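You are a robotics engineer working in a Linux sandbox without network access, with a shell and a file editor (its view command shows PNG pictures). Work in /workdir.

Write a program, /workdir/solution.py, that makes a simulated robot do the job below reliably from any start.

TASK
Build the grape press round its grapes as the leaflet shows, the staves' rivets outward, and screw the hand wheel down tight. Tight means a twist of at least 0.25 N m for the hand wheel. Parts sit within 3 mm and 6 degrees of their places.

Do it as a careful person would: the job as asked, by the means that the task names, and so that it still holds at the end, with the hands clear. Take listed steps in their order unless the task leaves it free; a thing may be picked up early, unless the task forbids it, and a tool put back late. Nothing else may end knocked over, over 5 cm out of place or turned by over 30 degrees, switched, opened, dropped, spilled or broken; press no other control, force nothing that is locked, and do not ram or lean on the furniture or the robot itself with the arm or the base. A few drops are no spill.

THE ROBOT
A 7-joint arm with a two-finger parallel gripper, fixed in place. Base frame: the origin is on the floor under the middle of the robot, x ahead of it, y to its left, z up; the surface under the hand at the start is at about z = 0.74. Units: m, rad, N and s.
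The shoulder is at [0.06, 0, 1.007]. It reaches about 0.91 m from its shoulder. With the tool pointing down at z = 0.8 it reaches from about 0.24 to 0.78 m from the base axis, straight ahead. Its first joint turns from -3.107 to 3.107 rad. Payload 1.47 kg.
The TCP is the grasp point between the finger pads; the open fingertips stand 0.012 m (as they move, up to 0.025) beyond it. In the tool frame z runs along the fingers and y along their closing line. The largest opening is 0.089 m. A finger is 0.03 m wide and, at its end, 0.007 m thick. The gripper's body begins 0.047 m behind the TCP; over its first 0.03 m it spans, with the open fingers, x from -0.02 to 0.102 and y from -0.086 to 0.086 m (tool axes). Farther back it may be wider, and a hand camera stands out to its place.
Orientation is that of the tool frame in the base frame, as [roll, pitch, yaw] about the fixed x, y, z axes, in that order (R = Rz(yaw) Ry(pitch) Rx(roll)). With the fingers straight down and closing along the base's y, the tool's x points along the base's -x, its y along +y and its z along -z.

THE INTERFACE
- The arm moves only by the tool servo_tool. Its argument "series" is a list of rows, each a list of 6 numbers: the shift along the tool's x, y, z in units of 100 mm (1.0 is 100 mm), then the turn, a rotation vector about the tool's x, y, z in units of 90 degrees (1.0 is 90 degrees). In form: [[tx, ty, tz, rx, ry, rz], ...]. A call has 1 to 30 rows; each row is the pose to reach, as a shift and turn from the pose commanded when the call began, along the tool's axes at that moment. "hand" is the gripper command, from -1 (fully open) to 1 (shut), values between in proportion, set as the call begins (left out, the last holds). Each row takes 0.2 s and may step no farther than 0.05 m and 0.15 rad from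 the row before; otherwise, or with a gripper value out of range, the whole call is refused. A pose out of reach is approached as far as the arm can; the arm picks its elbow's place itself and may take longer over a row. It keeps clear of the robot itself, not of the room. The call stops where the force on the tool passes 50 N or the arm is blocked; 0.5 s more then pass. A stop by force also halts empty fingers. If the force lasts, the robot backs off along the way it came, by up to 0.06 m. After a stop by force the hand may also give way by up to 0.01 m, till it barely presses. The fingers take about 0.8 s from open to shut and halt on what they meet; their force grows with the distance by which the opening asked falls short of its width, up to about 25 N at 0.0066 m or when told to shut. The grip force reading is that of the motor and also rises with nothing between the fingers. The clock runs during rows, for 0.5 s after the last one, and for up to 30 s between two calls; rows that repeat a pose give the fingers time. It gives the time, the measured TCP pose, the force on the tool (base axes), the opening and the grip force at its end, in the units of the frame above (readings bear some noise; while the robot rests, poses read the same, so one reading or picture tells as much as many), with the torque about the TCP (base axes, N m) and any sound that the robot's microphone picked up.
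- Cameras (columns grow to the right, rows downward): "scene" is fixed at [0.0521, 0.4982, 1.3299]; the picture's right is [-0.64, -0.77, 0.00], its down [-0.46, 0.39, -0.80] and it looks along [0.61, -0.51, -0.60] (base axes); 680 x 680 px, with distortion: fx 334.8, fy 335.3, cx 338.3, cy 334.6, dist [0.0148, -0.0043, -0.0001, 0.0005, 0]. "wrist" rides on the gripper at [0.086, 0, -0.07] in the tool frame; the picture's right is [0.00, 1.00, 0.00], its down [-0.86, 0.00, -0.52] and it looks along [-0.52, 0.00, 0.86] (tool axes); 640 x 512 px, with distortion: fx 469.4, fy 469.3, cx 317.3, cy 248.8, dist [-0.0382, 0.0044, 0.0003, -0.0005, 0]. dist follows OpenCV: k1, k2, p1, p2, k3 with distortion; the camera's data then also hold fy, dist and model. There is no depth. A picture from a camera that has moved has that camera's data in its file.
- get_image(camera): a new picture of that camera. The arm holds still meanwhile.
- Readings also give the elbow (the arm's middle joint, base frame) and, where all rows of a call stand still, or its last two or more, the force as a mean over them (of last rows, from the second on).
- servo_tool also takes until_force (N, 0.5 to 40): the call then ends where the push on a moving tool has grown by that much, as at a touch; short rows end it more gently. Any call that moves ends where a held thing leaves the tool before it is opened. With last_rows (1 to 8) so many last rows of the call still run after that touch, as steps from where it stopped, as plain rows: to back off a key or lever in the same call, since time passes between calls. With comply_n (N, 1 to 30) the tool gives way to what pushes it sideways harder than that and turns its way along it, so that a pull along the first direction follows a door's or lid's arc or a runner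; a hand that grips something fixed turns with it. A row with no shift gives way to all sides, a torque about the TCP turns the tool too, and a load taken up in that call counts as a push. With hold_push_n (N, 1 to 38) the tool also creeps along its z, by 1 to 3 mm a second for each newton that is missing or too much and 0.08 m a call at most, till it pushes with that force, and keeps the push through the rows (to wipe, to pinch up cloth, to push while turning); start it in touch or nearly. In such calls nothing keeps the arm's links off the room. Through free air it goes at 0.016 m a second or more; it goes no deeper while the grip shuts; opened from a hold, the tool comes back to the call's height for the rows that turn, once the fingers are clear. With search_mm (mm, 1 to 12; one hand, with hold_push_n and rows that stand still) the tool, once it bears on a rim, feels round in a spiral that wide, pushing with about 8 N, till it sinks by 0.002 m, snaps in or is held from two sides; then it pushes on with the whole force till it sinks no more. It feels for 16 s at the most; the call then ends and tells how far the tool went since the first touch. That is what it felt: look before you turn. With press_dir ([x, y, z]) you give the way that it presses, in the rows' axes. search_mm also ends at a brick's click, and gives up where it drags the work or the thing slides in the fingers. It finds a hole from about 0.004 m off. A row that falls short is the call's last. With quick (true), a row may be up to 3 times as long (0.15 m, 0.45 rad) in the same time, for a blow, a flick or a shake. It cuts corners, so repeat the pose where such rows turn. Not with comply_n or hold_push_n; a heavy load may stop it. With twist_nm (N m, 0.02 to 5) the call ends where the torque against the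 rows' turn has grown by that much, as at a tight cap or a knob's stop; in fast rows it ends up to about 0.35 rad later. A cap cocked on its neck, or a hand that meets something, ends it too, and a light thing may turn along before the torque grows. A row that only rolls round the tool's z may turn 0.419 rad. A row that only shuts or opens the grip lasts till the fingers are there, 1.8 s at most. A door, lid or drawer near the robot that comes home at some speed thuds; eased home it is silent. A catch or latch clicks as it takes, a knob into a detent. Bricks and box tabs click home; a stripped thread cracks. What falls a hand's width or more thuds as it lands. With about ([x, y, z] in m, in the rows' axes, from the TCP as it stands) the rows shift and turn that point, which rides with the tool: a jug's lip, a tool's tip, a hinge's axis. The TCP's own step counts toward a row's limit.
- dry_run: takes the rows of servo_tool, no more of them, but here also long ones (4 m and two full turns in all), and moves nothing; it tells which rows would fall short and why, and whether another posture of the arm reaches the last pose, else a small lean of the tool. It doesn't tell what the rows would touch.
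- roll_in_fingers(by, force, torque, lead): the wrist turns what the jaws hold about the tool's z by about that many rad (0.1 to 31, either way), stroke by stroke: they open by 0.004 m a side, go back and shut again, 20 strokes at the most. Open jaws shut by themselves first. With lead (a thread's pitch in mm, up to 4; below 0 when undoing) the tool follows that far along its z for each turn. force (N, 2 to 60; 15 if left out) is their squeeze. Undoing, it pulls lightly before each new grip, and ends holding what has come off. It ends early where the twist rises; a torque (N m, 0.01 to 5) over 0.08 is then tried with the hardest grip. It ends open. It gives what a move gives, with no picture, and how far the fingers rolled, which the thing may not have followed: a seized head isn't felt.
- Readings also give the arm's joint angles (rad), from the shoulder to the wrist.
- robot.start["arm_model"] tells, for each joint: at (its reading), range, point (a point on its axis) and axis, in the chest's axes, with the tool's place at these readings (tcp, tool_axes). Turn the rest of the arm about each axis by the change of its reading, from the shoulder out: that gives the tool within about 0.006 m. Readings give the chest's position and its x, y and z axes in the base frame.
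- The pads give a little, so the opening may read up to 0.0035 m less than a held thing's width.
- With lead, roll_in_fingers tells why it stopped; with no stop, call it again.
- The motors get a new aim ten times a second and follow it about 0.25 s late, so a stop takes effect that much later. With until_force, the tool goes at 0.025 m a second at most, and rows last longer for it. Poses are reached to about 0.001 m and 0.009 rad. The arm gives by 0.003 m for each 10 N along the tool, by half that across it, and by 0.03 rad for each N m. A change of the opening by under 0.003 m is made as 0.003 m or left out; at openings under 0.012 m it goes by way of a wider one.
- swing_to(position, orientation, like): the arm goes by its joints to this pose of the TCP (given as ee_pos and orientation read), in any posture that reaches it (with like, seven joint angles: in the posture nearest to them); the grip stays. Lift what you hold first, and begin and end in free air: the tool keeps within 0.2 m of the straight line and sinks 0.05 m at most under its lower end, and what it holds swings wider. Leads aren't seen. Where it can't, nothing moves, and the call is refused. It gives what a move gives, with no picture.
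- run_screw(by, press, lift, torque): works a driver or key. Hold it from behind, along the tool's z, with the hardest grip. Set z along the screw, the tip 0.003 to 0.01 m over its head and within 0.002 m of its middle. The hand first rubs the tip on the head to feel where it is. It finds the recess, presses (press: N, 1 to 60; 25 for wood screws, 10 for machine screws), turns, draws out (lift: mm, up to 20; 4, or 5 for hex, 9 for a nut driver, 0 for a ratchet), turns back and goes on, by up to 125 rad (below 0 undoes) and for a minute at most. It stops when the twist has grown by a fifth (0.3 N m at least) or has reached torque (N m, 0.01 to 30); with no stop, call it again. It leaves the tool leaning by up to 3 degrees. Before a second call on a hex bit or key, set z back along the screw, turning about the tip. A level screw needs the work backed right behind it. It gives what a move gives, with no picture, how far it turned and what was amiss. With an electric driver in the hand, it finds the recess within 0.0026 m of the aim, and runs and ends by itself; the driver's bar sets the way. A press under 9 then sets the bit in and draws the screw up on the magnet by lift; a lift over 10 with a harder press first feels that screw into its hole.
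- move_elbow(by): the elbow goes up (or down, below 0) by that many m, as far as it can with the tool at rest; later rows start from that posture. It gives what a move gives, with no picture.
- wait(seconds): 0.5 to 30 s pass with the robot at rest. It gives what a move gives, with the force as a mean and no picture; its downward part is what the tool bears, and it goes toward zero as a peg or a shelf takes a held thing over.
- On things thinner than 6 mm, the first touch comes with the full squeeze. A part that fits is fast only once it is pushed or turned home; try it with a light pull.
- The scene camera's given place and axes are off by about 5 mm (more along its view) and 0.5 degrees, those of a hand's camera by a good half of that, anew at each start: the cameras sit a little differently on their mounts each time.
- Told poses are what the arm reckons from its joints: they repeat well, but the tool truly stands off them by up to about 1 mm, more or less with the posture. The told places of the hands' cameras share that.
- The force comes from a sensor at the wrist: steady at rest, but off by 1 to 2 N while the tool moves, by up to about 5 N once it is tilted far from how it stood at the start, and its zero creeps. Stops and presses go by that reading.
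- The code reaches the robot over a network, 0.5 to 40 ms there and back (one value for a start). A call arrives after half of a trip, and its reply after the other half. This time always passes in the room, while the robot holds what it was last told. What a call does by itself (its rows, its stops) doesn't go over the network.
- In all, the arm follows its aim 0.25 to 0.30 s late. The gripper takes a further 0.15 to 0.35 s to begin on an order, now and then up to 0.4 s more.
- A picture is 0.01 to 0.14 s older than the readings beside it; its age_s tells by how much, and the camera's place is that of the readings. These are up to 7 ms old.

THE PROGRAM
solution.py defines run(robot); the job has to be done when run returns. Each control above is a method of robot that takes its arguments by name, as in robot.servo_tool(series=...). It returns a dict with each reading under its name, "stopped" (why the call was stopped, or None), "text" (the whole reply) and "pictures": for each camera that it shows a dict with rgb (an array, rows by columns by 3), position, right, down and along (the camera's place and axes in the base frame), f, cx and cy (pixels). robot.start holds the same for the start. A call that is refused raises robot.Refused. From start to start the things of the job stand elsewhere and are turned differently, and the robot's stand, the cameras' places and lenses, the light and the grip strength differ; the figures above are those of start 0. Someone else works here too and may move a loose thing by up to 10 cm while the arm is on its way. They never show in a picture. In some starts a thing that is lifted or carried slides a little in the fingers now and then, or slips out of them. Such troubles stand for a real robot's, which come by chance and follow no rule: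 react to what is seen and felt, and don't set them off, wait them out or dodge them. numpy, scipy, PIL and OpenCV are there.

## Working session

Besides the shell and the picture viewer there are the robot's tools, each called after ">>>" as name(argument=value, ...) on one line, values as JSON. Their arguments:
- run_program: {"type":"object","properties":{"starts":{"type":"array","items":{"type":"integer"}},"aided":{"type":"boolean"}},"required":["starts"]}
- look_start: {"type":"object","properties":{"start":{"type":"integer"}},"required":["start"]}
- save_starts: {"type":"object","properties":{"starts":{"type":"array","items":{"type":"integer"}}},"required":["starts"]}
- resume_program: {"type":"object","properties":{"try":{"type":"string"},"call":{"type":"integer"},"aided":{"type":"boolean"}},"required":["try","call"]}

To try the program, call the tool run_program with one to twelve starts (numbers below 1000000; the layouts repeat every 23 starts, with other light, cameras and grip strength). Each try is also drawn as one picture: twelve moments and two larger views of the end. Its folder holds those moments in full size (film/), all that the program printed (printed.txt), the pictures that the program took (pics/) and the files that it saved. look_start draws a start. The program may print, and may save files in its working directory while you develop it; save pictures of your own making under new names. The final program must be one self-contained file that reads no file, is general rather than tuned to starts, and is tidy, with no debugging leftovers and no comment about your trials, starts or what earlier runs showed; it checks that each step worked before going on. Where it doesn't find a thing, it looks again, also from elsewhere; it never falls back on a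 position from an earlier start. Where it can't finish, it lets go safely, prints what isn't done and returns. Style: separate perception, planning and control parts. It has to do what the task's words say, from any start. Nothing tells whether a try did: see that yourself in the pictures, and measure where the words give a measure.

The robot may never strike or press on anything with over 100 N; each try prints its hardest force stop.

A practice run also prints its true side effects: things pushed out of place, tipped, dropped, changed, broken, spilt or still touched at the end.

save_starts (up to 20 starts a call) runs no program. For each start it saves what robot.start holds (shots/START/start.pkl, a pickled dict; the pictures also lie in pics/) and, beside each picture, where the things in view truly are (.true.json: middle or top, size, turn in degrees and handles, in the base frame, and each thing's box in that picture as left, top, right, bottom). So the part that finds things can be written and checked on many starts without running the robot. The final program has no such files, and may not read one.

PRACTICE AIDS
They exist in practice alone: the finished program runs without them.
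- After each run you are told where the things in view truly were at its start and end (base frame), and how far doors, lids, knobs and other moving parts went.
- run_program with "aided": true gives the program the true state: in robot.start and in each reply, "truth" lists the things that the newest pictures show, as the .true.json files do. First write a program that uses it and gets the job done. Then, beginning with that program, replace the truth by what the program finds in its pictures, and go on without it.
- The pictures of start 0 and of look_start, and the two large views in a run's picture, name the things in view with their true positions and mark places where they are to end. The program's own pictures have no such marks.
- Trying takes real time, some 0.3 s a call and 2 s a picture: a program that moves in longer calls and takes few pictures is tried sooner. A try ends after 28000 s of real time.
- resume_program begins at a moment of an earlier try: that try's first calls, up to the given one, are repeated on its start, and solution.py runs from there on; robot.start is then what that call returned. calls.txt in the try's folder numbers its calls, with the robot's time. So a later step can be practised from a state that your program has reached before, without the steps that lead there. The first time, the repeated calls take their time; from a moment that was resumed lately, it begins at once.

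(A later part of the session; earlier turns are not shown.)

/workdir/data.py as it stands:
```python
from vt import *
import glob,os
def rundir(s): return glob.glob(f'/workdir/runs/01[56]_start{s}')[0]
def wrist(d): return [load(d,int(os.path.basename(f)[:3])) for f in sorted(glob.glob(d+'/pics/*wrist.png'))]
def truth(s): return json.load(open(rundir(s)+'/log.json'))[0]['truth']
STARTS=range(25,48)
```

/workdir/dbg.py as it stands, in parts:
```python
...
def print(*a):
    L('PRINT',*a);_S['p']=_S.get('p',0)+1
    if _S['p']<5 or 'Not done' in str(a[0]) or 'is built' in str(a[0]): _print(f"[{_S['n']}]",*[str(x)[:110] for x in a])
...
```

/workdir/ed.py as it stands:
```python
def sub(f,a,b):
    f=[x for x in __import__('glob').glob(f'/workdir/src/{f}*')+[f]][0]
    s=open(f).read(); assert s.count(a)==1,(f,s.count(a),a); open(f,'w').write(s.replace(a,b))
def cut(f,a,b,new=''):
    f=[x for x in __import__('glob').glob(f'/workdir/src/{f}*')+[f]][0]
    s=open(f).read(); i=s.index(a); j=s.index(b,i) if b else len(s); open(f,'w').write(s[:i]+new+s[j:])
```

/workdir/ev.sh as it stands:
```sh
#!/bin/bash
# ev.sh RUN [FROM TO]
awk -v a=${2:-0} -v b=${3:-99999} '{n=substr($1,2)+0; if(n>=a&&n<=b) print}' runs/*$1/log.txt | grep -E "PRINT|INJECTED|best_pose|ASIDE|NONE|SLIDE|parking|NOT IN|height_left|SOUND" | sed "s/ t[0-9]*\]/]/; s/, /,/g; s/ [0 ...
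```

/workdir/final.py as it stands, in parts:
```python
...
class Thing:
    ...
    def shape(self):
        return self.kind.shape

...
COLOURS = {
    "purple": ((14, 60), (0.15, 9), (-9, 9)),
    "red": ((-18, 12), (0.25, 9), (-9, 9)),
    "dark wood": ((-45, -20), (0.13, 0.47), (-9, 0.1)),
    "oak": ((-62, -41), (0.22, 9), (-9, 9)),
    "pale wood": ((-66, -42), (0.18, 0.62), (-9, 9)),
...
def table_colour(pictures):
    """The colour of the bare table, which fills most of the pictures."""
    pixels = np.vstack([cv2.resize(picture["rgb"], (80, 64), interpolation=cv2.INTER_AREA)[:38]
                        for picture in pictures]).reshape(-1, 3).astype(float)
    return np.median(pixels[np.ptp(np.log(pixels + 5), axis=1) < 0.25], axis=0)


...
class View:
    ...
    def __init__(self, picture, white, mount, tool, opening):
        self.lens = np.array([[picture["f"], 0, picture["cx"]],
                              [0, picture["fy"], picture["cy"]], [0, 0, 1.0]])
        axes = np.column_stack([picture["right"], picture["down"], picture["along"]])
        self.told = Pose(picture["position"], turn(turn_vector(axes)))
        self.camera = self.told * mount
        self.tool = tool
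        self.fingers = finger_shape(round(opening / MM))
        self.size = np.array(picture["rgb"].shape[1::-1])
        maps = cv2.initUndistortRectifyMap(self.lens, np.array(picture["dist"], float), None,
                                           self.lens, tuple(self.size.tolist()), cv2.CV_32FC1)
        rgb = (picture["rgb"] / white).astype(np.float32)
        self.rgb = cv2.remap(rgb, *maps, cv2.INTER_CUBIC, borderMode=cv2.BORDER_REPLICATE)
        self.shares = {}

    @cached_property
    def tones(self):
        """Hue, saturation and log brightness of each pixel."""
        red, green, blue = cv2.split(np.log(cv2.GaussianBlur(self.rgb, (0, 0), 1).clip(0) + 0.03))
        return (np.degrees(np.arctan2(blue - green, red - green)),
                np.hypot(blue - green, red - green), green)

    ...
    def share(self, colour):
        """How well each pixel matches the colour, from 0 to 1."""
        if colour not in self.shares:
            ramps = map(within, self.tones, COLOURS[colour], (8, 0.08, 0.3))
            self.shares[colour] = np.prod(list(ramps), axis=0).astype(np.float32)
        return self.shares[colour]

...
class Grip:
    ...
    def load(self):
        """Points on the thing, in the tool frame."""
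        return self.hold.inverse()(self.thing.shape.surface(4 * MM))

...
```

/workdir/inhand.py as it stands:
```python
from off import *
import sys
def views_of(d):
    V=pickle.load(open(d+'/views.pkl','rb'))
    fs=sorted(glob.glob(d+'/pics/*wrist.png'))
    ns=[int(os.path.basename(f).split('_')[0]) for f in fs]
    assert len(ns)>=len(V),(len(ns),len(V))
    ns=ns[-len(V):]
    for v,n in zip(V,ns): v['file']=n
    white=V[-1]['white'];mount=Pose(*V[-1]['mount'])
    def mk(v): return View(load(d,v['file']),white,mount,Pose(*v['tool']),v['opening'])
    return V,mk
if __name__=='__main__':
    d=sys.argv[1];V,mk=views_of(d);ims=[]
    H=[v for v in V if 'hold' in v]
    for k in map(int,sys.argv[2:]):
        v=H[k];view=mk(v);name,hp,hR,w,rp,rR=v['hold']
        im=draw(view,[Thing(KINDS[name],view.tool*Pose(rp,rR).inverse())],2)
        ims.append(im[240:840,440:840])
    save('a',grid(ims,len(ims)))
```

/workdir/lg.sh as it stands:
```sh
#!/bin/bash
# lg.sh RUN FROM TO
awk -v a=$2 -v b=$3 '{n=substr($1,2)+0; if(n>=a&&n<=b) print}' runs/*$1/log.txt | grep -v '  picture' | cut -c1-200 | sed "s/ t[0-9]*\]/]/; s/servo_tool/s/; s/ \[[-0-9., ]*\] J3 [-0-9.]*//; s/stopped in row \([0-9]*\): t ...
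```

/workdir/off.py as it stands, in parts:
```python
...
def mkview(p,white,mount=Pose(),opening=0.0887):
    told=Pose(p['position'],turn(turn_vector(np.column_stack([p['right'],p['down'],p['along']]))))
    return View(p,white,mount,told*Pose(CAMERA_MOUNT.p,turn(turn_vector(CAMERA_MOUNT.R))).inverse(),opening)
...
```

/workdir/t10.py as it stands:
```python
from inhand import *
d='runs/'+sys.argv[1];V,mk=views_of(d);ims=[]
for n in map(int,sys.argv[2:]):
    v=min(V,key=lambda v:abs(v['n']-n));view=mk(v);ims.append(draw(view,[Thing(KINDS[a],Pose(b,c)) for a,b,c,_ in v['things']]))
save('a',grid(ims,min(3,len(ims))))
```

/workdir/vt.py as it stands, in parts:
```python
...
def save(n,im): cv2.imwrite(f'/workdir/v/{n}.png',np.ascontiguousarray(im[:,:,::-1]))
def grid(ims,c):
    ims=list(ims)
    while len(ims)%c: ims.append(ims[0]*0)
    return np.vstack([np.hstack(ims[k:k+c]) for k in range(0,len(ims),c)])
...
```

View /workdir/v/a.png

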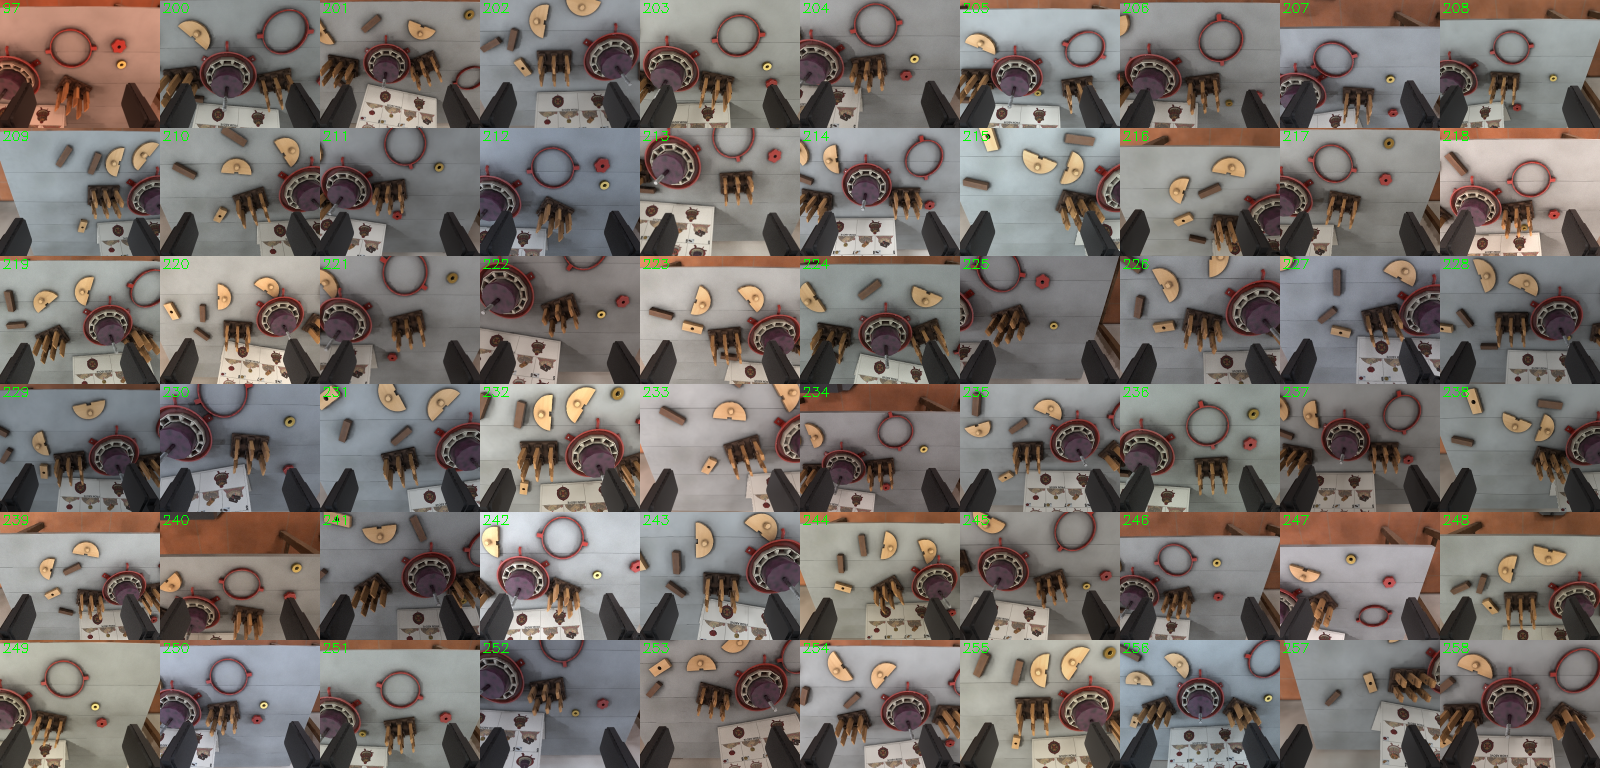

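```bash
cd /workdir && python3 - <<'E'
from ed import *
sub('c_','''    return np.median(pixels[np.ptp(np.log(pixels + 5), axis=1) < 0.25], axis=0)
''','''    colour = np.median(pixels, axis=0)
    for _ in range(3):
        casts = np.ptp(np.log((pixels + 5) / (colour + 5)), axis=1)
        colour = np.median(pixels[casts <= np.median(casts)], axis=0)
    return colour
''')
E
cat > t17.py <<'E'
from off import *
import sys
PAL={'purple':(160,0,200),'red':(255,0,0),'dark wood':(90,50,20),'pale wood':(255,200,120),'brass':(0,255,0)}
ims=[]
for s in map(int,sys.argv[1:]):
    p=pickle.load(open(f'shots/{s}/start.pkl','rb'))['pictures']['wrist'];w=table_colour([p]);v=mkview(p,w);print(s,w)
    out=np.zeros(v.rgb.shape)
    for c,rgb in PAL.items(): out+=v.share(c)[...,None]*rgb
    out+=(np.maximum(v.share('oak')-v.share('pale wood'),0))[...,None]*(0,120,255)
    ims.append(cv2.resize(np.vstack([np.clip(v.rgb*120,0,255),out.clip(0,255)]).astype(np.uint8),None,fx=.5,fy=.5,interpolation=cv2.INTER_AREA))
save('a',grid(ims,len(ims)))
E
python3 t17.py 97 218 232 242 220 256; python3 - <<'E'
import sys;sys.path.insert(0,'/workdir')
from inhand import *
for r in ('025_start95','025_start88','023_start85','022_start74'):
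    V=pickle.load(open(f'runs/{r}/views.pkl','rb'));fs=sorted(glob.glob(f'runs/{r}/pics/*wrist.png'))[1:10]
    print(V[-1]['white'],table_colour([{'rgb':cv2.imread(f)[...,::-1]} for f in fs]))
E
```

```text
97 [189. 139. 118.]
218 [212. 199. 191.]
232 [174.  173.5 167. ]
242 [195. 198. 202.]
220 [189. 183. 173.]
256 [136.5 148.  158. ]
[130. 120. 108.] [127. 118. 106.]
[143. 150. 161.] [143. 151. 165.]
[149. 141. 135.] [147. 139. 133.]
[111. 108. 101.] [109. 106.  99.]
```

View /workdir/v/a.png

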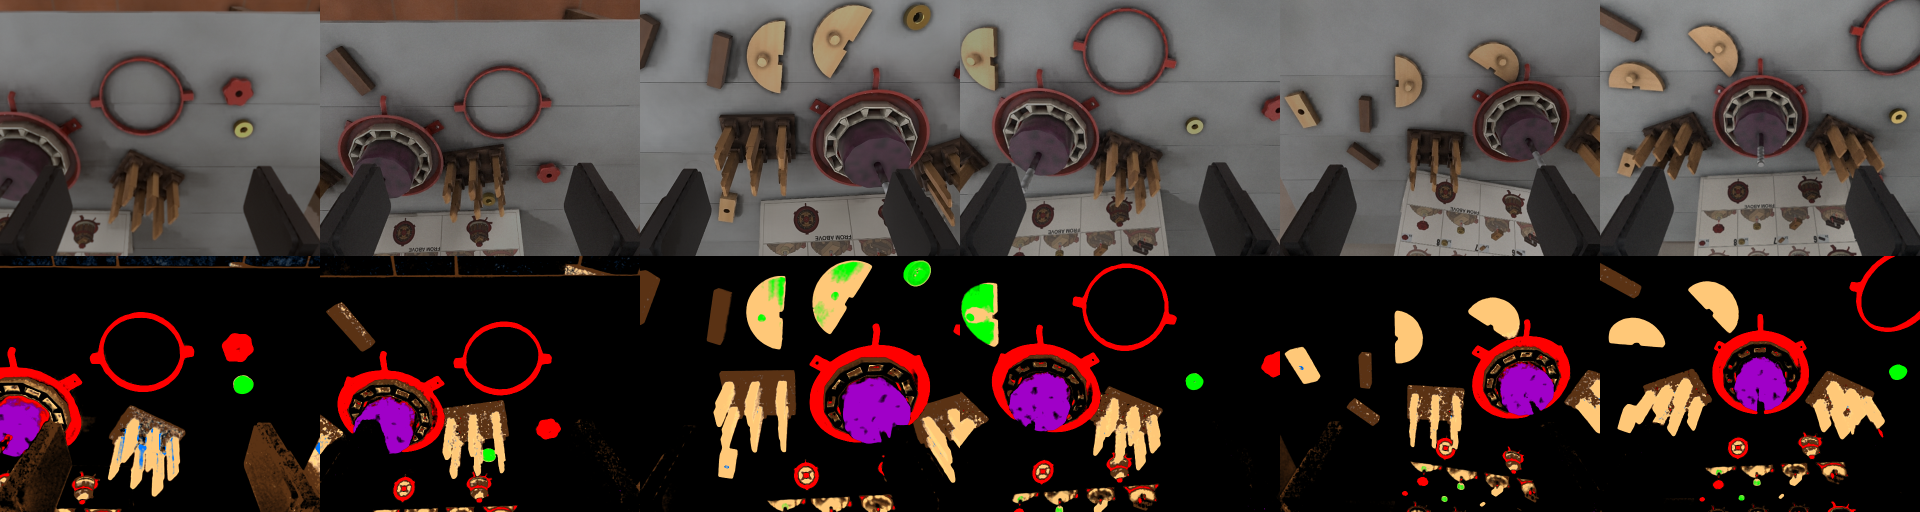

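```bash
cd /workdir && cat > t18.py <<'E'
from off import *
for s in [97]+list(range(200,259)):
    p=pickle.load(open(f'shots/{s}/start.pkl','rb'))['pictures']['wrist'];w=table_colour([p]);v=mkview(p,w)
    T=json.load(open(f'shots/{s}/pics/000_wrist.true.json'));T=T if isinstance(T,list) else T['things'];out=''
    raw=v.rgb*w
    for t in T:
        if t['name'][:4] in ('half','bras','pale') and 'box' in t:
            l,u,r,b=np.clip(t['box'],0,None).astype(int);m=np.zeros(raw.shape[:2],bool);m[u:b,l:r]=1
            m&=(v.tones[1]>0.15)&(raw[...,0]>248)
            if m.sum()>100: out+=f" {t['name'][:4]} n{m.sum()} hue {np.percentile(v.tones[0][m],[5,50,95]).round()} sat {np.percentile(v.tones[1][m],[5,50,95]).round(2)}"
    if out: print(s,w.round(),out)
E
python3 t18.py
```

```text
205 [172. 180. 184.]  half n648 hue [-53. -52. -52.] sat [0.31 0.33 0.34]
220 [189. 183. 173.]  half n1530 hue [-58. -54. -52.] sat [0.32 0.35 0.37] half n1548 hue [-55. -53. -51.] sat [0.29 0.34 0.36]
223 [189. 184. 178.]  half n478 hue [-60. -58. -57.] sat [0.26 0.29 0.31]
232 [174. 174. 167.]  half n7641 hue [-70. -62. -55.] sat [0.3  0.34 0.39] half n6167 hue [-69. -58. -54.] sat [0.29 0.34 0.37]
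239 [176. 178. 176.]  half n109 hue [-55. -53. -51.] sat [0.29 0.33 0.35]
242 [195. 198. 202.]  half n5305 hue [-86. -77. -61.] sat [0.23 0.27 0.32]
254 [171. 169. 171.]  half n222 hue [-56. -55. -54.] sat [0.32 0.34 0.35] half n895 hue [-57. -55. -54.] sat [0.31 0.33 0.34]
```

```bash
cd /workdir && python3 - <<'E'
from ed import *
sub('c_','''        self.shares = {}
''','''        self.burnt = self.rgb[..., 0] * white[0] > 246      # where the red is cut off
        self.shares = {}
''')
sub('c_','''            ramps = map(within, self.tones, COLOURS[colour], (8, 0.08, 0.3))
''','''            hue, saturation, brightness = self.tones
            if colour in ("pale wood", "oak"):
                hue = np.where(self.burnt, np.maximum(hue, -54), hue)
            ramps = map(within, (hue, saturation, brightness), COLOURS[colour], (8, 0.08, 0.3))
''')
E
for s in 86 94 96; do echo == $s; ./ev.sh 025_start$s | grep -v "note_place" | cut -c1-170 | awk '!s[substr($0,index($0,"]"))]++' | head -$([ $s = 86 ] && echo 12 || echo 42); done
```

```text
== 86
[82] PRINT stave: there is no clear path
[82] parking_move stave (545.9,297.9,0.0,120.0)
[103] best_pose stave (621.3,117.2,12.9,118.3,t0.5) | T d[-0.3,-0.7,0.9] yaw 118.0 tilt 0
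[131] best_pose stave (622.0,116.2,13.7,118.4,t0.6) | T d[-0.8,-1.3,1.7] yaw 118.0 tilt 0
[171] INJECTED DROP stave (589.5,-134.0,286.3,-20.9,t0.2)
[171] PRINT stave: injected drop
[191] best_pose stave (586.6,-165.7,13.0,-120.0,t90.0) | T d[-1.0,-0.2,0.0] yaw -120.0 tilt 90
[191] stave from (586.6,-165.7,13.0,-120.0,t90.0) lean 0.92 roll 0.3 open 21 to (510.9,-164.6,0.0,180.0) ASIDE
[197] stave from (585.9,-165.5,13.0,-120.2,t90.0) lean 0.92 roll 0.3 open 21 to (510.9,-164.6,0.0,180.0) ASIDE
[220] INJECTED DROP stave (565.4,-59.1,286.0,-30.3,t0.1)
[239] best_pose stave (566.9,-56.3,139.6,59.7,t4.6) | T d[-0.3,-0.1,-6.3] yaw -120.0 tilt 0
[239] stave NONE
== 94
[62] PRINT stave: the part left the fingers
[85] best_pose stave (538.1,-156.4,122.4,-90.1,t0.5) | T d[-0.2,2.0,0.4] yaw -89.0 tilt 0
[85] stave from (538.1,-156.4,122.4,-90.1,t0.5) lean 0.54 roll 0.3 open 32 to (513.9,353.8,13.0,-60.0,t90.0) ASIDE
[88] stave from (537.0,-156.5,122.4,-89.6,t0.5) lean 0.54 roll 0.3 open 32 to (513.9,353.8,13.0,-60.0,t90.0) ASIDE
[91] PRINT stave: the fingers closed to 9 mm
[111] best_pose stave (538.2,-156.1,13.8,-90.0,t0.4) | T d[0.3,2.5,1.8] yaw -90.0 tilt 0
[151] INJECTED DROP stave (607.1,18.5,286.0,60.2,t0.1)
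[151] PRINT stave: injected drop
[188] best_pose stave (722.3,72.7,7.0,153.0,t90.0) | T d[-0.9,2.5,0.0] yaw -111.0 tilt 90
[188] stave from (722.3,72.7,7.0,153.0,t90.0) lean 0.38 roll 1.2 open 30 to (689.2,-31.5,0.0,-90.0) ASIDE
[192] stave from (723.3,72.1,7.0,153.2,t90.0) lean 0.38 roll 1.2 open 30 to (689.2,-31.5,0.0,-90.0) ASIDE
[199] INJECTED DROP stave (688.8,-31.7,173.9,10.7,t36.8)
[217] best_pose stave (717.9,83.9,13.0,169.4,t90.0) | T d[-0.2,1.8,0.0] yaw 169.0 tilt 90
[217] stave from (717.9,83.9,13.0,169.4,t90.0) lean 0.80 roll 1.4 open 32 to (677.4,-125.2,0.0,0.0) ASIDE
[221] stave from (718.9,83.0,13.0,169.4,t90.0) lean 0.92 roll 1.4 open 32 to (677.4,-125.2,0.0,0.0) ASIDE
[227] INJECTED DROP stave (704.5,9.9,134.2,78.8,t52.6)
[247] best_pose stave (730.3,93.6,13.8,163.0,t89.2) | T d[-0.3,1.9,-0.4] yaw 163.0 tilt 90
[247] stave from (730.3,93.6,13.8,163.0,t89.2) lean 0.38 roll 1.1 open 0 to (710.5,26.5,14.8,163.0,t89.2) ASIDESLIDE
[269] best_pose stave (730.4,93.6,14.7,163.0,t89.3) | T d[-0.3,1.8,0.3] yaw 163.0 tilt 90
[269] stave from (730.4,93.6,14.7,163.0,t89.3) lean 0.38 roll 1.1 open 0 to (710.4,26.5,15.5,163.0,t89.3) ASIDESLIDE
[291] best_pose stave (730.2,93.4,15.0,163.5,t89.8) | T d[-0.3,1.6,0.1] yaw 163.0 tilt 90
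[291] stave from (730.2,93.4,15.0,163.5,t89.8) lean 0.38 roll 1.1 open 0 to (710.5,26.2,15.2,163.5,t89.8) ASIDESLIDE
[313] best_pose stave (730.5,93.5,15.0,162.9,t89.2) | T d[-0.2,1.8,0.7] yaw 163.0 tilt 90
[313] stave from (730.5,93.5,15.0,162.9,t89.2) lean 0.38 roll 1.1 open 0 to (710.5,26.4,15.9,162.9,t89.2) ASIDESLIDE
[335] best_pose stave (730.4,93.8,14.2,163.3,t89.7) | T d[-0.2,2.0,-0.4] yaw 163.0 tilt 90
[335] stave from (730.4,93.8,14.2,163.3,t89.7) lean 0.38 roll 1.1 open 0 to (710.6,26.6,14.6,163.3,t89.7) ASIDESLIDE
[357] best_pose stave (730.3,93.4,14.7,163.3,t89.7) | T d[-0.4,1.7,0.0] yaw 163.0 tilt 90
[357] stave from (730.3,93.4,14.7,163.3,t89.7) lean 0.38 roll 1.1 open 0 to (710.4,26.3,15.1,163.3,t89.7) ASIDESLIDE
[379] best_pose stave (730.2,93.4,14.7,163.0,t89.1) | T d[-0.3,1.7,0.6] yaw 163.0 tilt 90
[379] PRINT stave: it isn't where it was seen
[379] stave from (730.2,93.4,14.7,163.0,t89.1) lean 0.38 roll 1.1 open 0 to (710.5,26.3,15.8,163.0,t89.1) ASIDESLIDE
[401] best_pose stave (730.4,93.5,15.0,163.3,t89.7) | T d[-0.3,1.8,0.3] yaw 163.0 tilt 90
[401] stave from (730.4,93.5,15.0,163.3,t89.7) lean 0.38 roll 1.1 open 0 to (710.5,26.4,15.4,163.3,t89.7) ASIDESLIDE
[423] best_pose stave (730.5,93.5,15.1,163.3,t89.7) | T d[-0.1,1.7,0.4] yaw 163.0 tilt 90
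[423] stave from (730.5,93.5,15.1,163.3,t89.7) lean 0.38 roll 1.1 open 0 to (710.6,26.3,15.5,163.3,t89.7) ASIDESLIDE
[445] best_pose stave (729.9,93.5,13.8,163.2,t89.2) | T d[-0.5,1.7,-0.4] yaw 163.0 tilt 90
[445] stave from (729.9,93.5,13.8,163.2,t89.2) lean 0.38 roll 1.1 open 0 to (710.3,26.3,14.8,163.2,t89.2) ASIDESLIDE
[467] best_pose stave (730.1,93.6,15.0,163.5,t90.0) | T d[-0.5,1.8,0.0] yaw 163.0 tilt 90
[467] stave from (730.1,93.6,15.0,163.5,t90.0) lean 0.38 roll 1.1 open 0 to (710.3,26.4,15.0,163.5,t90.0) ASIDESLIDE
[489] best_pose stave (730.5,93.6,14.6,163.0,t89.3) | T d[-0.2,1.9,0.3] yaw 163.0 tilt 90
[489] stave from (730.5,93.6,14.6,163.0,t89.3) lean 0.38 roll 1.1 open 0 to (710.6,26.5,15.4,163.0,t89.3) ASIDESLIDE
[511] best_pose stave (701.7,-10.1,14.4,-16.7,t88.4) | T d[1.8,3.7,-2.2] yaw 163.0 tilt 90
== 96
[81] INJECTED DROP stave (541.9,107.1,285.7,15.3)
[81] PRINT stave: injected drop
[101] best_pose stave (547.7,79.2,35.3,164.1,t89.7) | T d[-0.4,-1.5,0.0] yaw 77.0 tilt 90
[101] stave from (547.7,79.2,35.3,164.1,t89.7) lean 1.14 roll 1.5 open 33 to (454.5,-144.0,0.0,150.0) ASIDE
[105] stave from (547.7,78.6,35.3,164.3,t89.7) lean 1.14 roll 1.5 open 33 to (454.5,-144.0,0.0,150.0) ASIDE
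[127] INJECTED DROP stave (454.8,-146.2,336.2,61.4)
[147] best_pose stave (456.5,-144.7,0.0,152.0) | T d[-0.5,-0.7,0.0] yaw 151.0 tilt 0
[174] INJECTED DROP stave (567.3,140.4,285.9,50.4,t0.5)
[211] best_pose stave (656.3,169.4,7.0,98.7,t90.0) | T d[-1.0,-1.3,0.0] yaw -113.0 tilt 90
[211] stave from (656.3,169.4,7.0,98.7,t90.0) lean 0.24 roll 1.9 open 44 to (399.2,-136.1,7.0,150.0,t90.0) ASIDE
[214] stave from (656.6,169.4,7.0,98.7,t90.0) lean 0.24 roll 1.9 open 44 to (399.2,-136.1,7.0,150.0,t90.0) ASIDE
[226] stave from (399.2,-136.1,7.0,150.0,t90.0) lean 0.38 roll 0.1 open 44 to (454.5,-144.0,0.0,120.0) ASIDE
[232] stave from (399.8,-136.2,7.0,149.9,t90.0) lean 0.38 roll 0.1 open 44 to (454.5,-144.0,0.0,120.0) ASIDE
[239] INJECTED DROP stave (451.1,-147.7,96.5,-41.7,t23.6)
[259] best_pose stave (401.2,-108.9,7.0,-98.4,t90.0) | T d[0.2,-0.6,0.0] yaw 23.0 tilt 90
[259] stave from (401.2,-108.9,7.0,-98.4,t90.0) lean 0.38 roll 0.3 open 44 to (454.5,-144.0,0.0,120.0) ASIDE
[263] stave from (400.9,-108.9,7.0,-98.4,t90.0) lean 0.38 roll 0.3 open 44 to (454.5,-144.0,0.0,120.0) ASIDE
[283] INJECTED DROP stave (456.9,-147.3,345.1,30.1,t0.2)
[306] best_pose stave (447.3,-74.3,13.0,-93.1,t90.0) | T d[0.2,-0.2,0.0] yaw -93.0 tilt 90
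[306] stave from (447.3,-74.3,13.0,-93.1,t90.0) lean 0.38 roll 0.1 open 32 to (454.5,-144.0,0.0,-150.0) ASIDE
[309] stave from (446.7,-74.7,13.0,-93.0,t90.0) lean 0.38 roll 0.1 open 32 to (454.5,-144.0,0.0,-150.0) ASIDE
[330] PRINT stave: the part left the fingers
[368] best_pose stave (668.9,-127.3,15.5,12.2,t83.5) | T d[88.1,-109.3,-20.7] yaw -89.0 tilt 67
[368] stave from (668.9,-127.3,15.5,12.2,t83.5) lean 0.23 roll 0.6 open 44 to (494.5,-191.1,7.0,150.0,t90.0) ASIDE
[374] stave from (668.8,-127.1,15.5,10.2,t83.5) lean 0.23 roll 0.6 open 44 to (494.5,-191.1,7.0,150.0,t90.0) ASIDE
[377] PRINT stave: the fingers closed to 36 mm
[397] best_pose stave (670.0,-132.6,15.3,-34.8,t88.2) | T d[88.3,-113.1,-16.5] yaw -89.0 tilt 67
[397] stave from (670.0,-132.6,15.3,-34.8,t88.2) lean 0.05 roll 2.6 open 44 to (399.2,-136.1,7.0,-30.0,t90.0) ASIDE
[400] stave from (670.8,-132.7,15.3,-34.9,t88.2) lean 0.05 roll 2.6 open 44 to (399.2,-136.1,7.0,-30.0,t90.0) ASIDE
[402] PRINT stave: the fingers met something on their way down
[422] best_pose stave (670.2,-132.9,15.0,-54.0,t88.6) | T d[88.4,-113.3,-16.3] yaw -89.0 tilt 67
[422] stave from (670.2,-132.9,15.0,-54.0,t88.6) lean 0.28 roll 0.6 open 44 to (494.5,-191.1,7.0,150.0,t90.0) ASIDE
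[426] stave from (670.1,-133.0,15.0,-53.7,t88.6) lean 0.28 roll 0.6 open 44 to (494.5,-191.1,7.0,150.0,t90.0) ASIDE
[449] best_pose stave (593.7,-167.4,15.5,-111.3,t86.9) | T d[115.2,-110.4,-17.4] yaw -89.0 tilt 67
[449] stave from (593.7,-167.4,15.5,-111.3,t86.9) lean 0.09 roll 0.6 open 44 to (614.2,-158.7,7.0,-30.0,t90.0) ASIDE
[455] stave from (593.7,-167.6,15.5,-111.3,t86.9) lean 0.09 roll 0.6 open 44 to (614.2,-158.7,7.0,-30.0,t90.0) ASIDE
[477] best_pose stave (594.4,-168.0,15.1,-97.1,t87.8) | T d[116.0,-111.0,-17.0] yaw -89.0 tilt 67
[477] stave from (594.4,-168.0,15.1,-97.1,t87.8) lean 0.08 roll 2.5 open 44 to (709.5,-213.7,7.0,150.0,t90.0) ASIDE
[480] stave from (595.1,-167.9,15.1,-97.3,t87.8) lean 0.08 roll 2.6 open 44 to (709.5,-213.7,7.0,150.0,t90.0) ASIDE
[502] best_pose stave (594.4,-167.7,15.4,-116.5,t87.5) | T d[116.0,-110.7,-17.0] yaw -89.0 tilt 67
[502] stave from (594.4,-167.7,15.4,-116.5,t87.5) lean 0.09 roll 0.6 open 44 to (614.2,-158.7,7.0,-30.0,t90.0) ASIDE
[506] stave from (594.8,-167.8,15.4,-116.4,t87.5) lean 0.43 roll 0.6 open 44 to (661.9,-186.2,0.0,30.0) ASIDE
```

```bash
cd /workdir && ./lg.sh 025_start86 72 85 | cut -c1-200; ./lg.sh 025_start96 318 350 | cut -c1-200 | grep -v " s [0-9]* {h-1" ; OMP_NUM_THREADS=1 python3 t10.py 025_start96 335 341 344 353 359 365
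```

```text
[72] s 5 {uf5.0} (565.0,57.6,146.8,30.2,t1.1) w14.9 F [0.4,-0.5,0.8] 
[73] s 3 {h0.66} (564.8,57.6,146.5,30.3,t1.0) w14.9 F [-0.1,0.0,0.4] 
[74] s 3 {} (565.1,57.5,236.8,30.3,t1.3) w14.9 F [0.1,-0.1,0.3] 
[75] next_move stave from (621.0,115.9,12.0,118.9,t0.0) lean 0.00 roll 0.3 open 28 esc [0 0 0] to (633.7,59.2,36.0,60.0,t0.0) drop 0 
[76] s 3 {h0.38} (622.0,113.7,235.8,28.8,t0.2) w28.1 F [-0.3,0.1,0.4] 
[77] s 2 {} (621.4,114.0,191.6,28.8,t0.2) w28.1 F [0.1,-0.4,0.4] 
[78] near rack 0.65 d[0.0,0.0,0.0]r[0.0,0.0,0.0]
[78] refine rack (621.8,173.6,0.0,118.5,t0.0) fit 0.44 d[-0.4,-0.0,0.0]r[0.0,-0.0,-0.5]
[78] next_move stave from (620.1,115.9,12.0,118.5,t0.0) lean 0.00 roll 0.3 open 28 esc [0 0 0] to (633.7,59.2,36.0,60.0,t0.0) drop 0 
[79] s 2 {h0.38} (621.5,114.0,191.8,28.8,t0.1) w28.1 F [0.1,-0.2,0.3] 
[80] s 16 {uf5.0} (621.2,114.1,121.5,28.3,t0.1) w28.1 F [0.0,-0.1,0.4] 
[81] s 3 {h1.0} (621.2,114.5,122.6,28.3,t0.1) w8.9 F [0.0,0.4,0.6] 
[82] s 6 {uf15.0} (621.6,113.9,145.5,28.3,t0.1) w8.9 F [0.4,0.2,0.1] 
[82] PRINT stave: there is no clear path
[82] parking_move stave (545.9,297.9,0.0,120.0,t0.0)
[82] PRINT stave: there is no clear path
[83] s 30 {uf5.0} (621.3,114.2,122.5,28.3,t0.0) w8.9 F [-0.1,-0.2,0.8] touch7
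[84] s 3 {h0.66} (621.3,114.3,122.5,28.3,t0.0) w14.9 F [0.1,-0.1,0.4] 
[85] s 6 {} (621.3,114.3,182.9,28.3,t0.1) w14.9 F [0.1,-0.2,0.1] 
[318] s 2 {} (443.3,-123.3,87.4,-61.7,t68.4) w14.0 F [-0.1,0.1,-0.3] 
[319] s 7 {uf5.0} (442.8,-123.7,65.3,-61.6,t68.4) w14.0 F [-0.6,0.4,1.1] touch7
[319] lower left -2.7
[320] s 3 {h0.58} (442.9,-123.2,65.4,-61.2,t68.5) w18.0 F [-0.3,0.2,0.1] 
[321] s 3 {} (443.4,-122.5,155.6,-61.1,t68.5) w18.0 F [-0.1,0.4,0.0] 
[321] next_move stave from (454.5,-144.0,0.0,-150.0,t0.0) lean 0.00 roll 0.7 open 28 to (559.1,165.0,36.0,-30.0,t0.0) drop 0 
[322] s 2 {} (443.6,-122.5,179.5,-61.2,t68.5) w18.0 F [-0.1,0.0,0.1] 
[323] s 11 {h0.38} (456.9,-143.1,180.2,-60.3,t0.3) w27.2 F [-0.1,-0.2,0.1] 
[324] near stave 0.84 d[0.0,0.0,0.0]r[0.0,0.0,0.0]
[324] refine stave (454.0,-143.6,0.0,-150.2,t0.0) fit 0.46 d[-0.5,0.4,0.0]r[-0.0,0.0,-0.2]
[324] next_move stave from (454.0,-143.6,0.0,-150.2,t0.0) lean 0.00 roll 0.7 open 28 to (559.1,165.0,36.0,-30.0,t0.0) drop 0 
[325] s 2 {h0.38} (455.4,-142.4,180.0,-60.3,t0.4) w27.2 F [0.2,0.0,0.6] 
[326] s 16 {uf5.0} (455.7,-142.2,109.7,-60.2,t0.3) w27.2 F [0.0,-0.2,0.4] 
[327] s 3 {h1.0} (455.6,-142.1,109.5,-60.2,t0.3) w9.2 F [0.1,-0.2,0.4] 
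[328] s 5 {uf15.0} (455.5,-142.4,131.5,-60.2,t0.3) w8.8 F [-0.1,-0.1,-0.2] 
[329] s 10 {} (455.4,-141.8,285.6,-60.2,t0.3) w8.8 F [0.3,0.1,-0.1] 
[330] s 25 {} (512.3,-54.0,285.6,-19.1,t0.4) w0.0 F [0.3,-0.1,0.4] stopped in row 10: the held thing left the tool; the commanded pose is now the measured
[330] PRINT stave: the part left the fingers
[331] s 3 {h0.66} (512.2,-53.8,285.3,-19.1,t0.5) w14.8 F [0.2,-0.1,0.1] 
[332] s 6 {} (511.9,-53.6,345.4,-19.1,t0.4) w14.8 F [-0.1,-0.2,-0.1] 
[334] s 3 {} (485.4,-53.1,285.7,-7.1,t28.5) w88.8 F [0.1,-0.1,0.2] 
[337] s 2 {} (520.9,38.0,268.9,84.9,t0.2) w88.8 F [0.0,-0.1,0.3] 
[339] s 2 {} (520.5,38.0,282.8,84.9,t0.2) w88.8 F [0.1,-0.3,0.1] 
[343] s 2 {} (577.7,-65.5,278.3,-7.3,t6.7) w88.8 F [-0.1,-0.3,0.3] 
[346] s 2 {} (497.9,-150.1,269.1,-99.0,t0.3) w88.8 F [0.0,-0.2,0.2] 
[348] s 2 {} (497.8,-150.2,283.6,-99.0,t0.2) w88.8 F [0.1,-0.5,0.0] 
```

View /workdir/v/a.png

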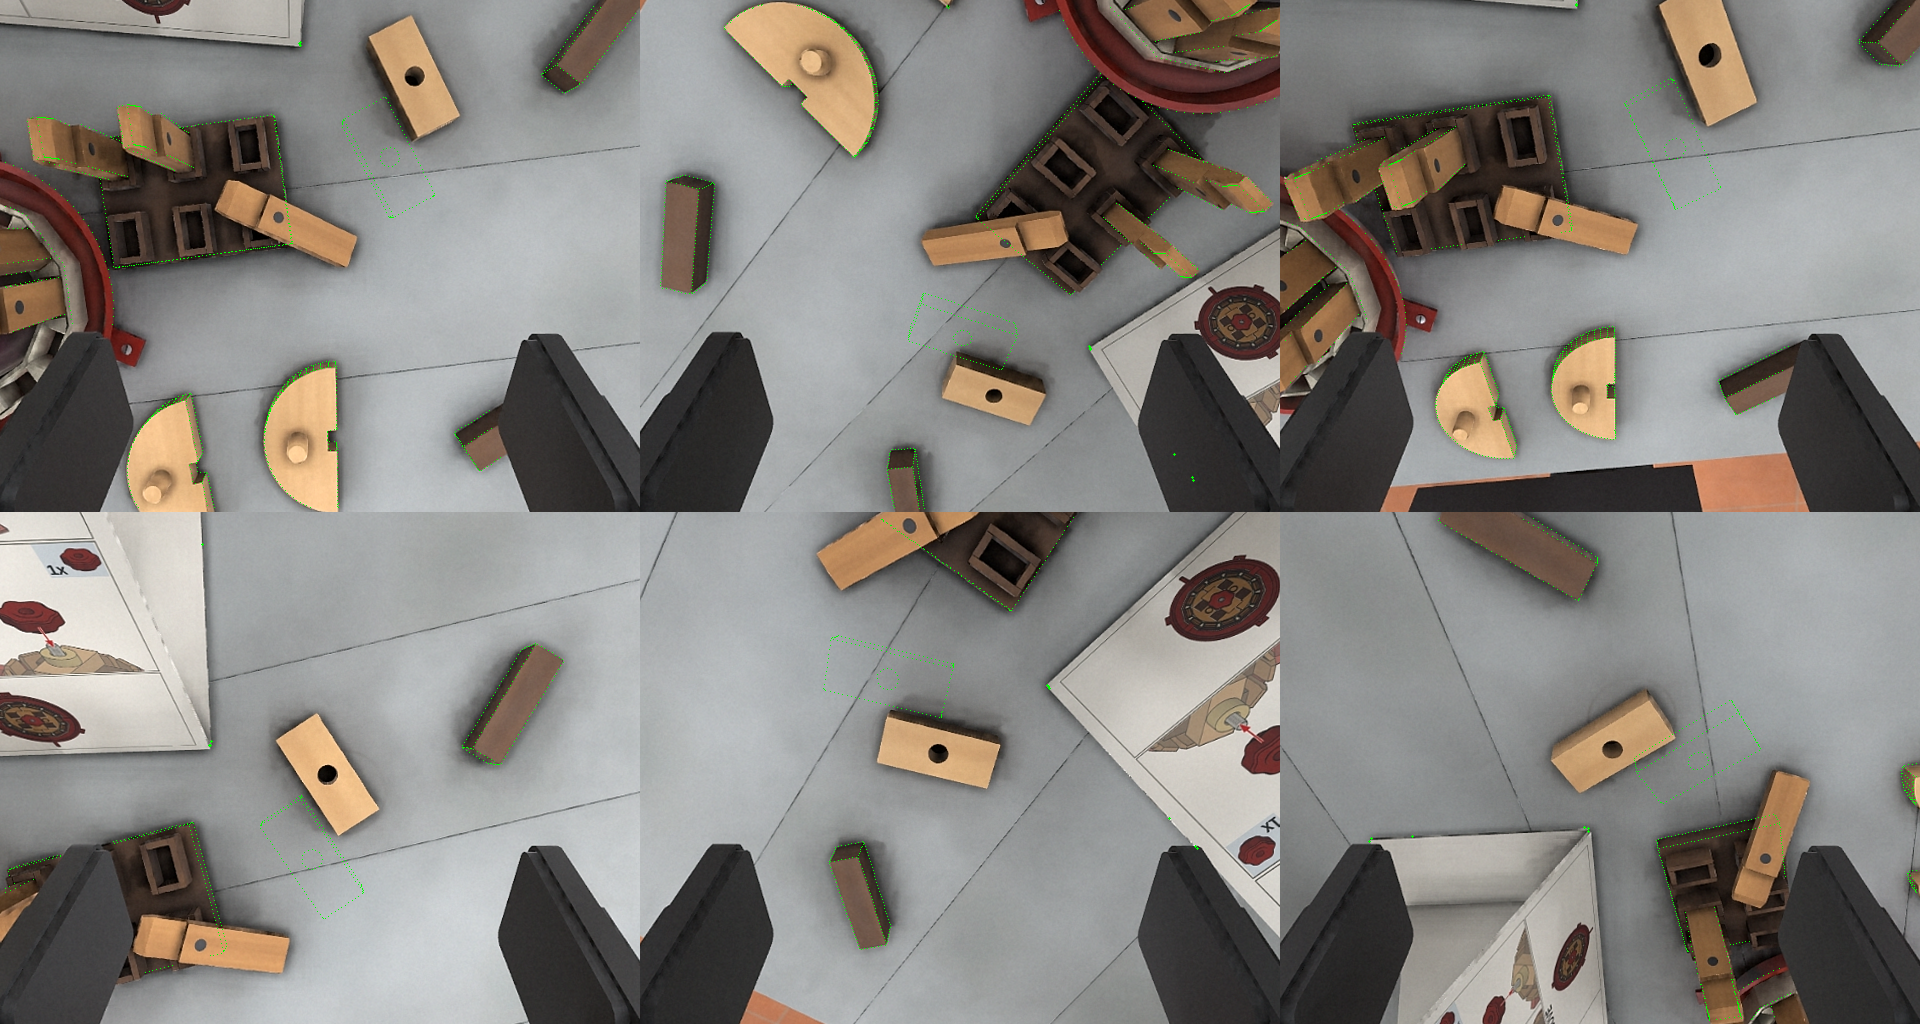

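```bash
cd /workdir && ./lg.sh 025_start94 247 253 | cut -c1-200; ./ev.sh 025_start94 500 1705 | grep -v "note_place" | cut -c1-150 | awk 'NR%12==1' | head -12; ./ev.sh 025_start91 | grep -v note_place | cut -c1-150 | head -8; grep picture runs/025_start94/log.txt | awk -F'[][ ]' '($2>60 && $2<92)||($2>230&&$2<256){printf $2" "}'; OMP_NUM_THREADS=1 python3 t10.py 025_start94 79 85 88 247 251 254
```

```text
[247] rivets_seen 0.27
[247] rivets_seen 0.00
[247] best_pose stave (730.3,93.6,13.8,163.0,t89.2) up [0.55,-0.84,0.01] | truth oak stave d[-0.3,1.9,-0.4] yaw 163.0 tilt 90
[247] note_place stave NOT IN PLACE
[247] next_move stave from (730.3,93.6,13.8,163.0,t89.2) lean 0.38 roll 1.1 open 0 esc [0 0 0] to (710.5,26.5,14.8,163.0,t89.2) drop 0 ASIDESLIDE
[248] s 24 {h1.0} (720.9,76.7,284.2,20.8,t13.9) w0.0 F [-0.2,-0.3,-0.2] 
[249] s 9 {h1.0} (734.3,104.9,282.7,73.4,t21.7) w0.0 F [-0.2,-0.2,-0.6] 
[250] s 5 {} (733.8,105.2,119.5,73.3,t21.7) w0.0 F [0.0,-0.2,-0.5] 
[251] near stave 0.05 d[-6.0,9.0,0.0]r[0.0,0.0,0.0]
[251] refine stave (730.3,93.6,13.8,163.0,t89.2) fit 0.00 d[0.0,0.0,0.0]r[0.0,0.0,0.0]
[252] s 5 {} (733.7,104.9,287.2,73.4,t21.7) w0.0 F [0.1,-0.2,-0.5] 
[253] s 14 {h-1.0} (688.6,39.2,286.5,3.8,t28.6) w88.3 F [0.0,-0.3,-0.3] 
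[511] best_pose stave (701.7,-10.1,14.4,-16.7,t88.4) | T d[1.8,3.7,-2.2] yaw 163.0 tilt 90
[621] stave from (730.3,93.4,15.7,163.6,t90.0) lean 0.38 roll 1.1 open 0 to (710.5,26.2,15.7,163.6,t90.0) ASIDESLIDE
[753] best_pose stave (730.6,93.5,14.8,163.7,t89.6) | T d[-0.1,1.8,-0.5] yaw 163.0 tilt 90
[863] stave from (730.4,93.8,14.2,163.0,t89.2) lean 0.38 roll 1.1 open 0 to (710.5,26.7,15.1,163.0,t89.2) ASIDESLIDE
[998] best_pose stave (730.2,93.3,15.3,163.2,t89.6) | T d[-0.4,1.6,0.7] yaw 163.0 tilt 90
[1108] stave from (730.5,93.8,14.3,163.1,t89.5) lean 0.38 roll 1.1 open 0 to (710.5,26.7,14.9,163.1,t89.5) ASIDESLIDE
[1240] best_pose stave (730.5,93.7,14.1,163.1,t89.4) | T d[-0.2,2.0,-0.3] yaw 163.0 tilt 90
[1350] stave from (730.6,93.5,14.6,163.0,t89.3) lean 0.38 roll 1.1 open 0 to (710.7,26.4,15.5,163.0,t89.3) ASIDESLIDE
[1482] best_pose stave (730.4,93.2,15.1,163.1,t89.4) | T d[-0.2,1.5,0.7] yaw 163.0 tilt 90
[1592] stave from (730.6,93.3,16.8,163.6,t89.7) lean 0.38 roll 1.1 open 0 to (710.6,26.2,16.4,163.6,t89.7) ASIDESLIDE
[139] INJECTED DROP stave (592.8,-100.0,285.4,-12.0,t0.2)
[139] PRINT stave: injected drop
[159] best_pose stave (616.3,-91.9,7.0,41.3,t90.0) | T d[1.1,0.0,0.0] yaw -167.0 tilt 90
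[159] stave NONE
[260] best_pose stave (616.5,-92.1,7.0,-61.8,t90.0) | T d[1.3,-0.0,0.0] yaw -167.0 tilt 90
[260] PRINT stave: no grip was found
[260] stave NONE
[284] best_pose stave (616.4,-92.3,7.0,-41.4,t90.0) | T d[1.1,0.1,0.0] yaw -167.0 tilt 90
67 70 73 76 79 85 88 232 235 238 241 244 247 251 254 
```

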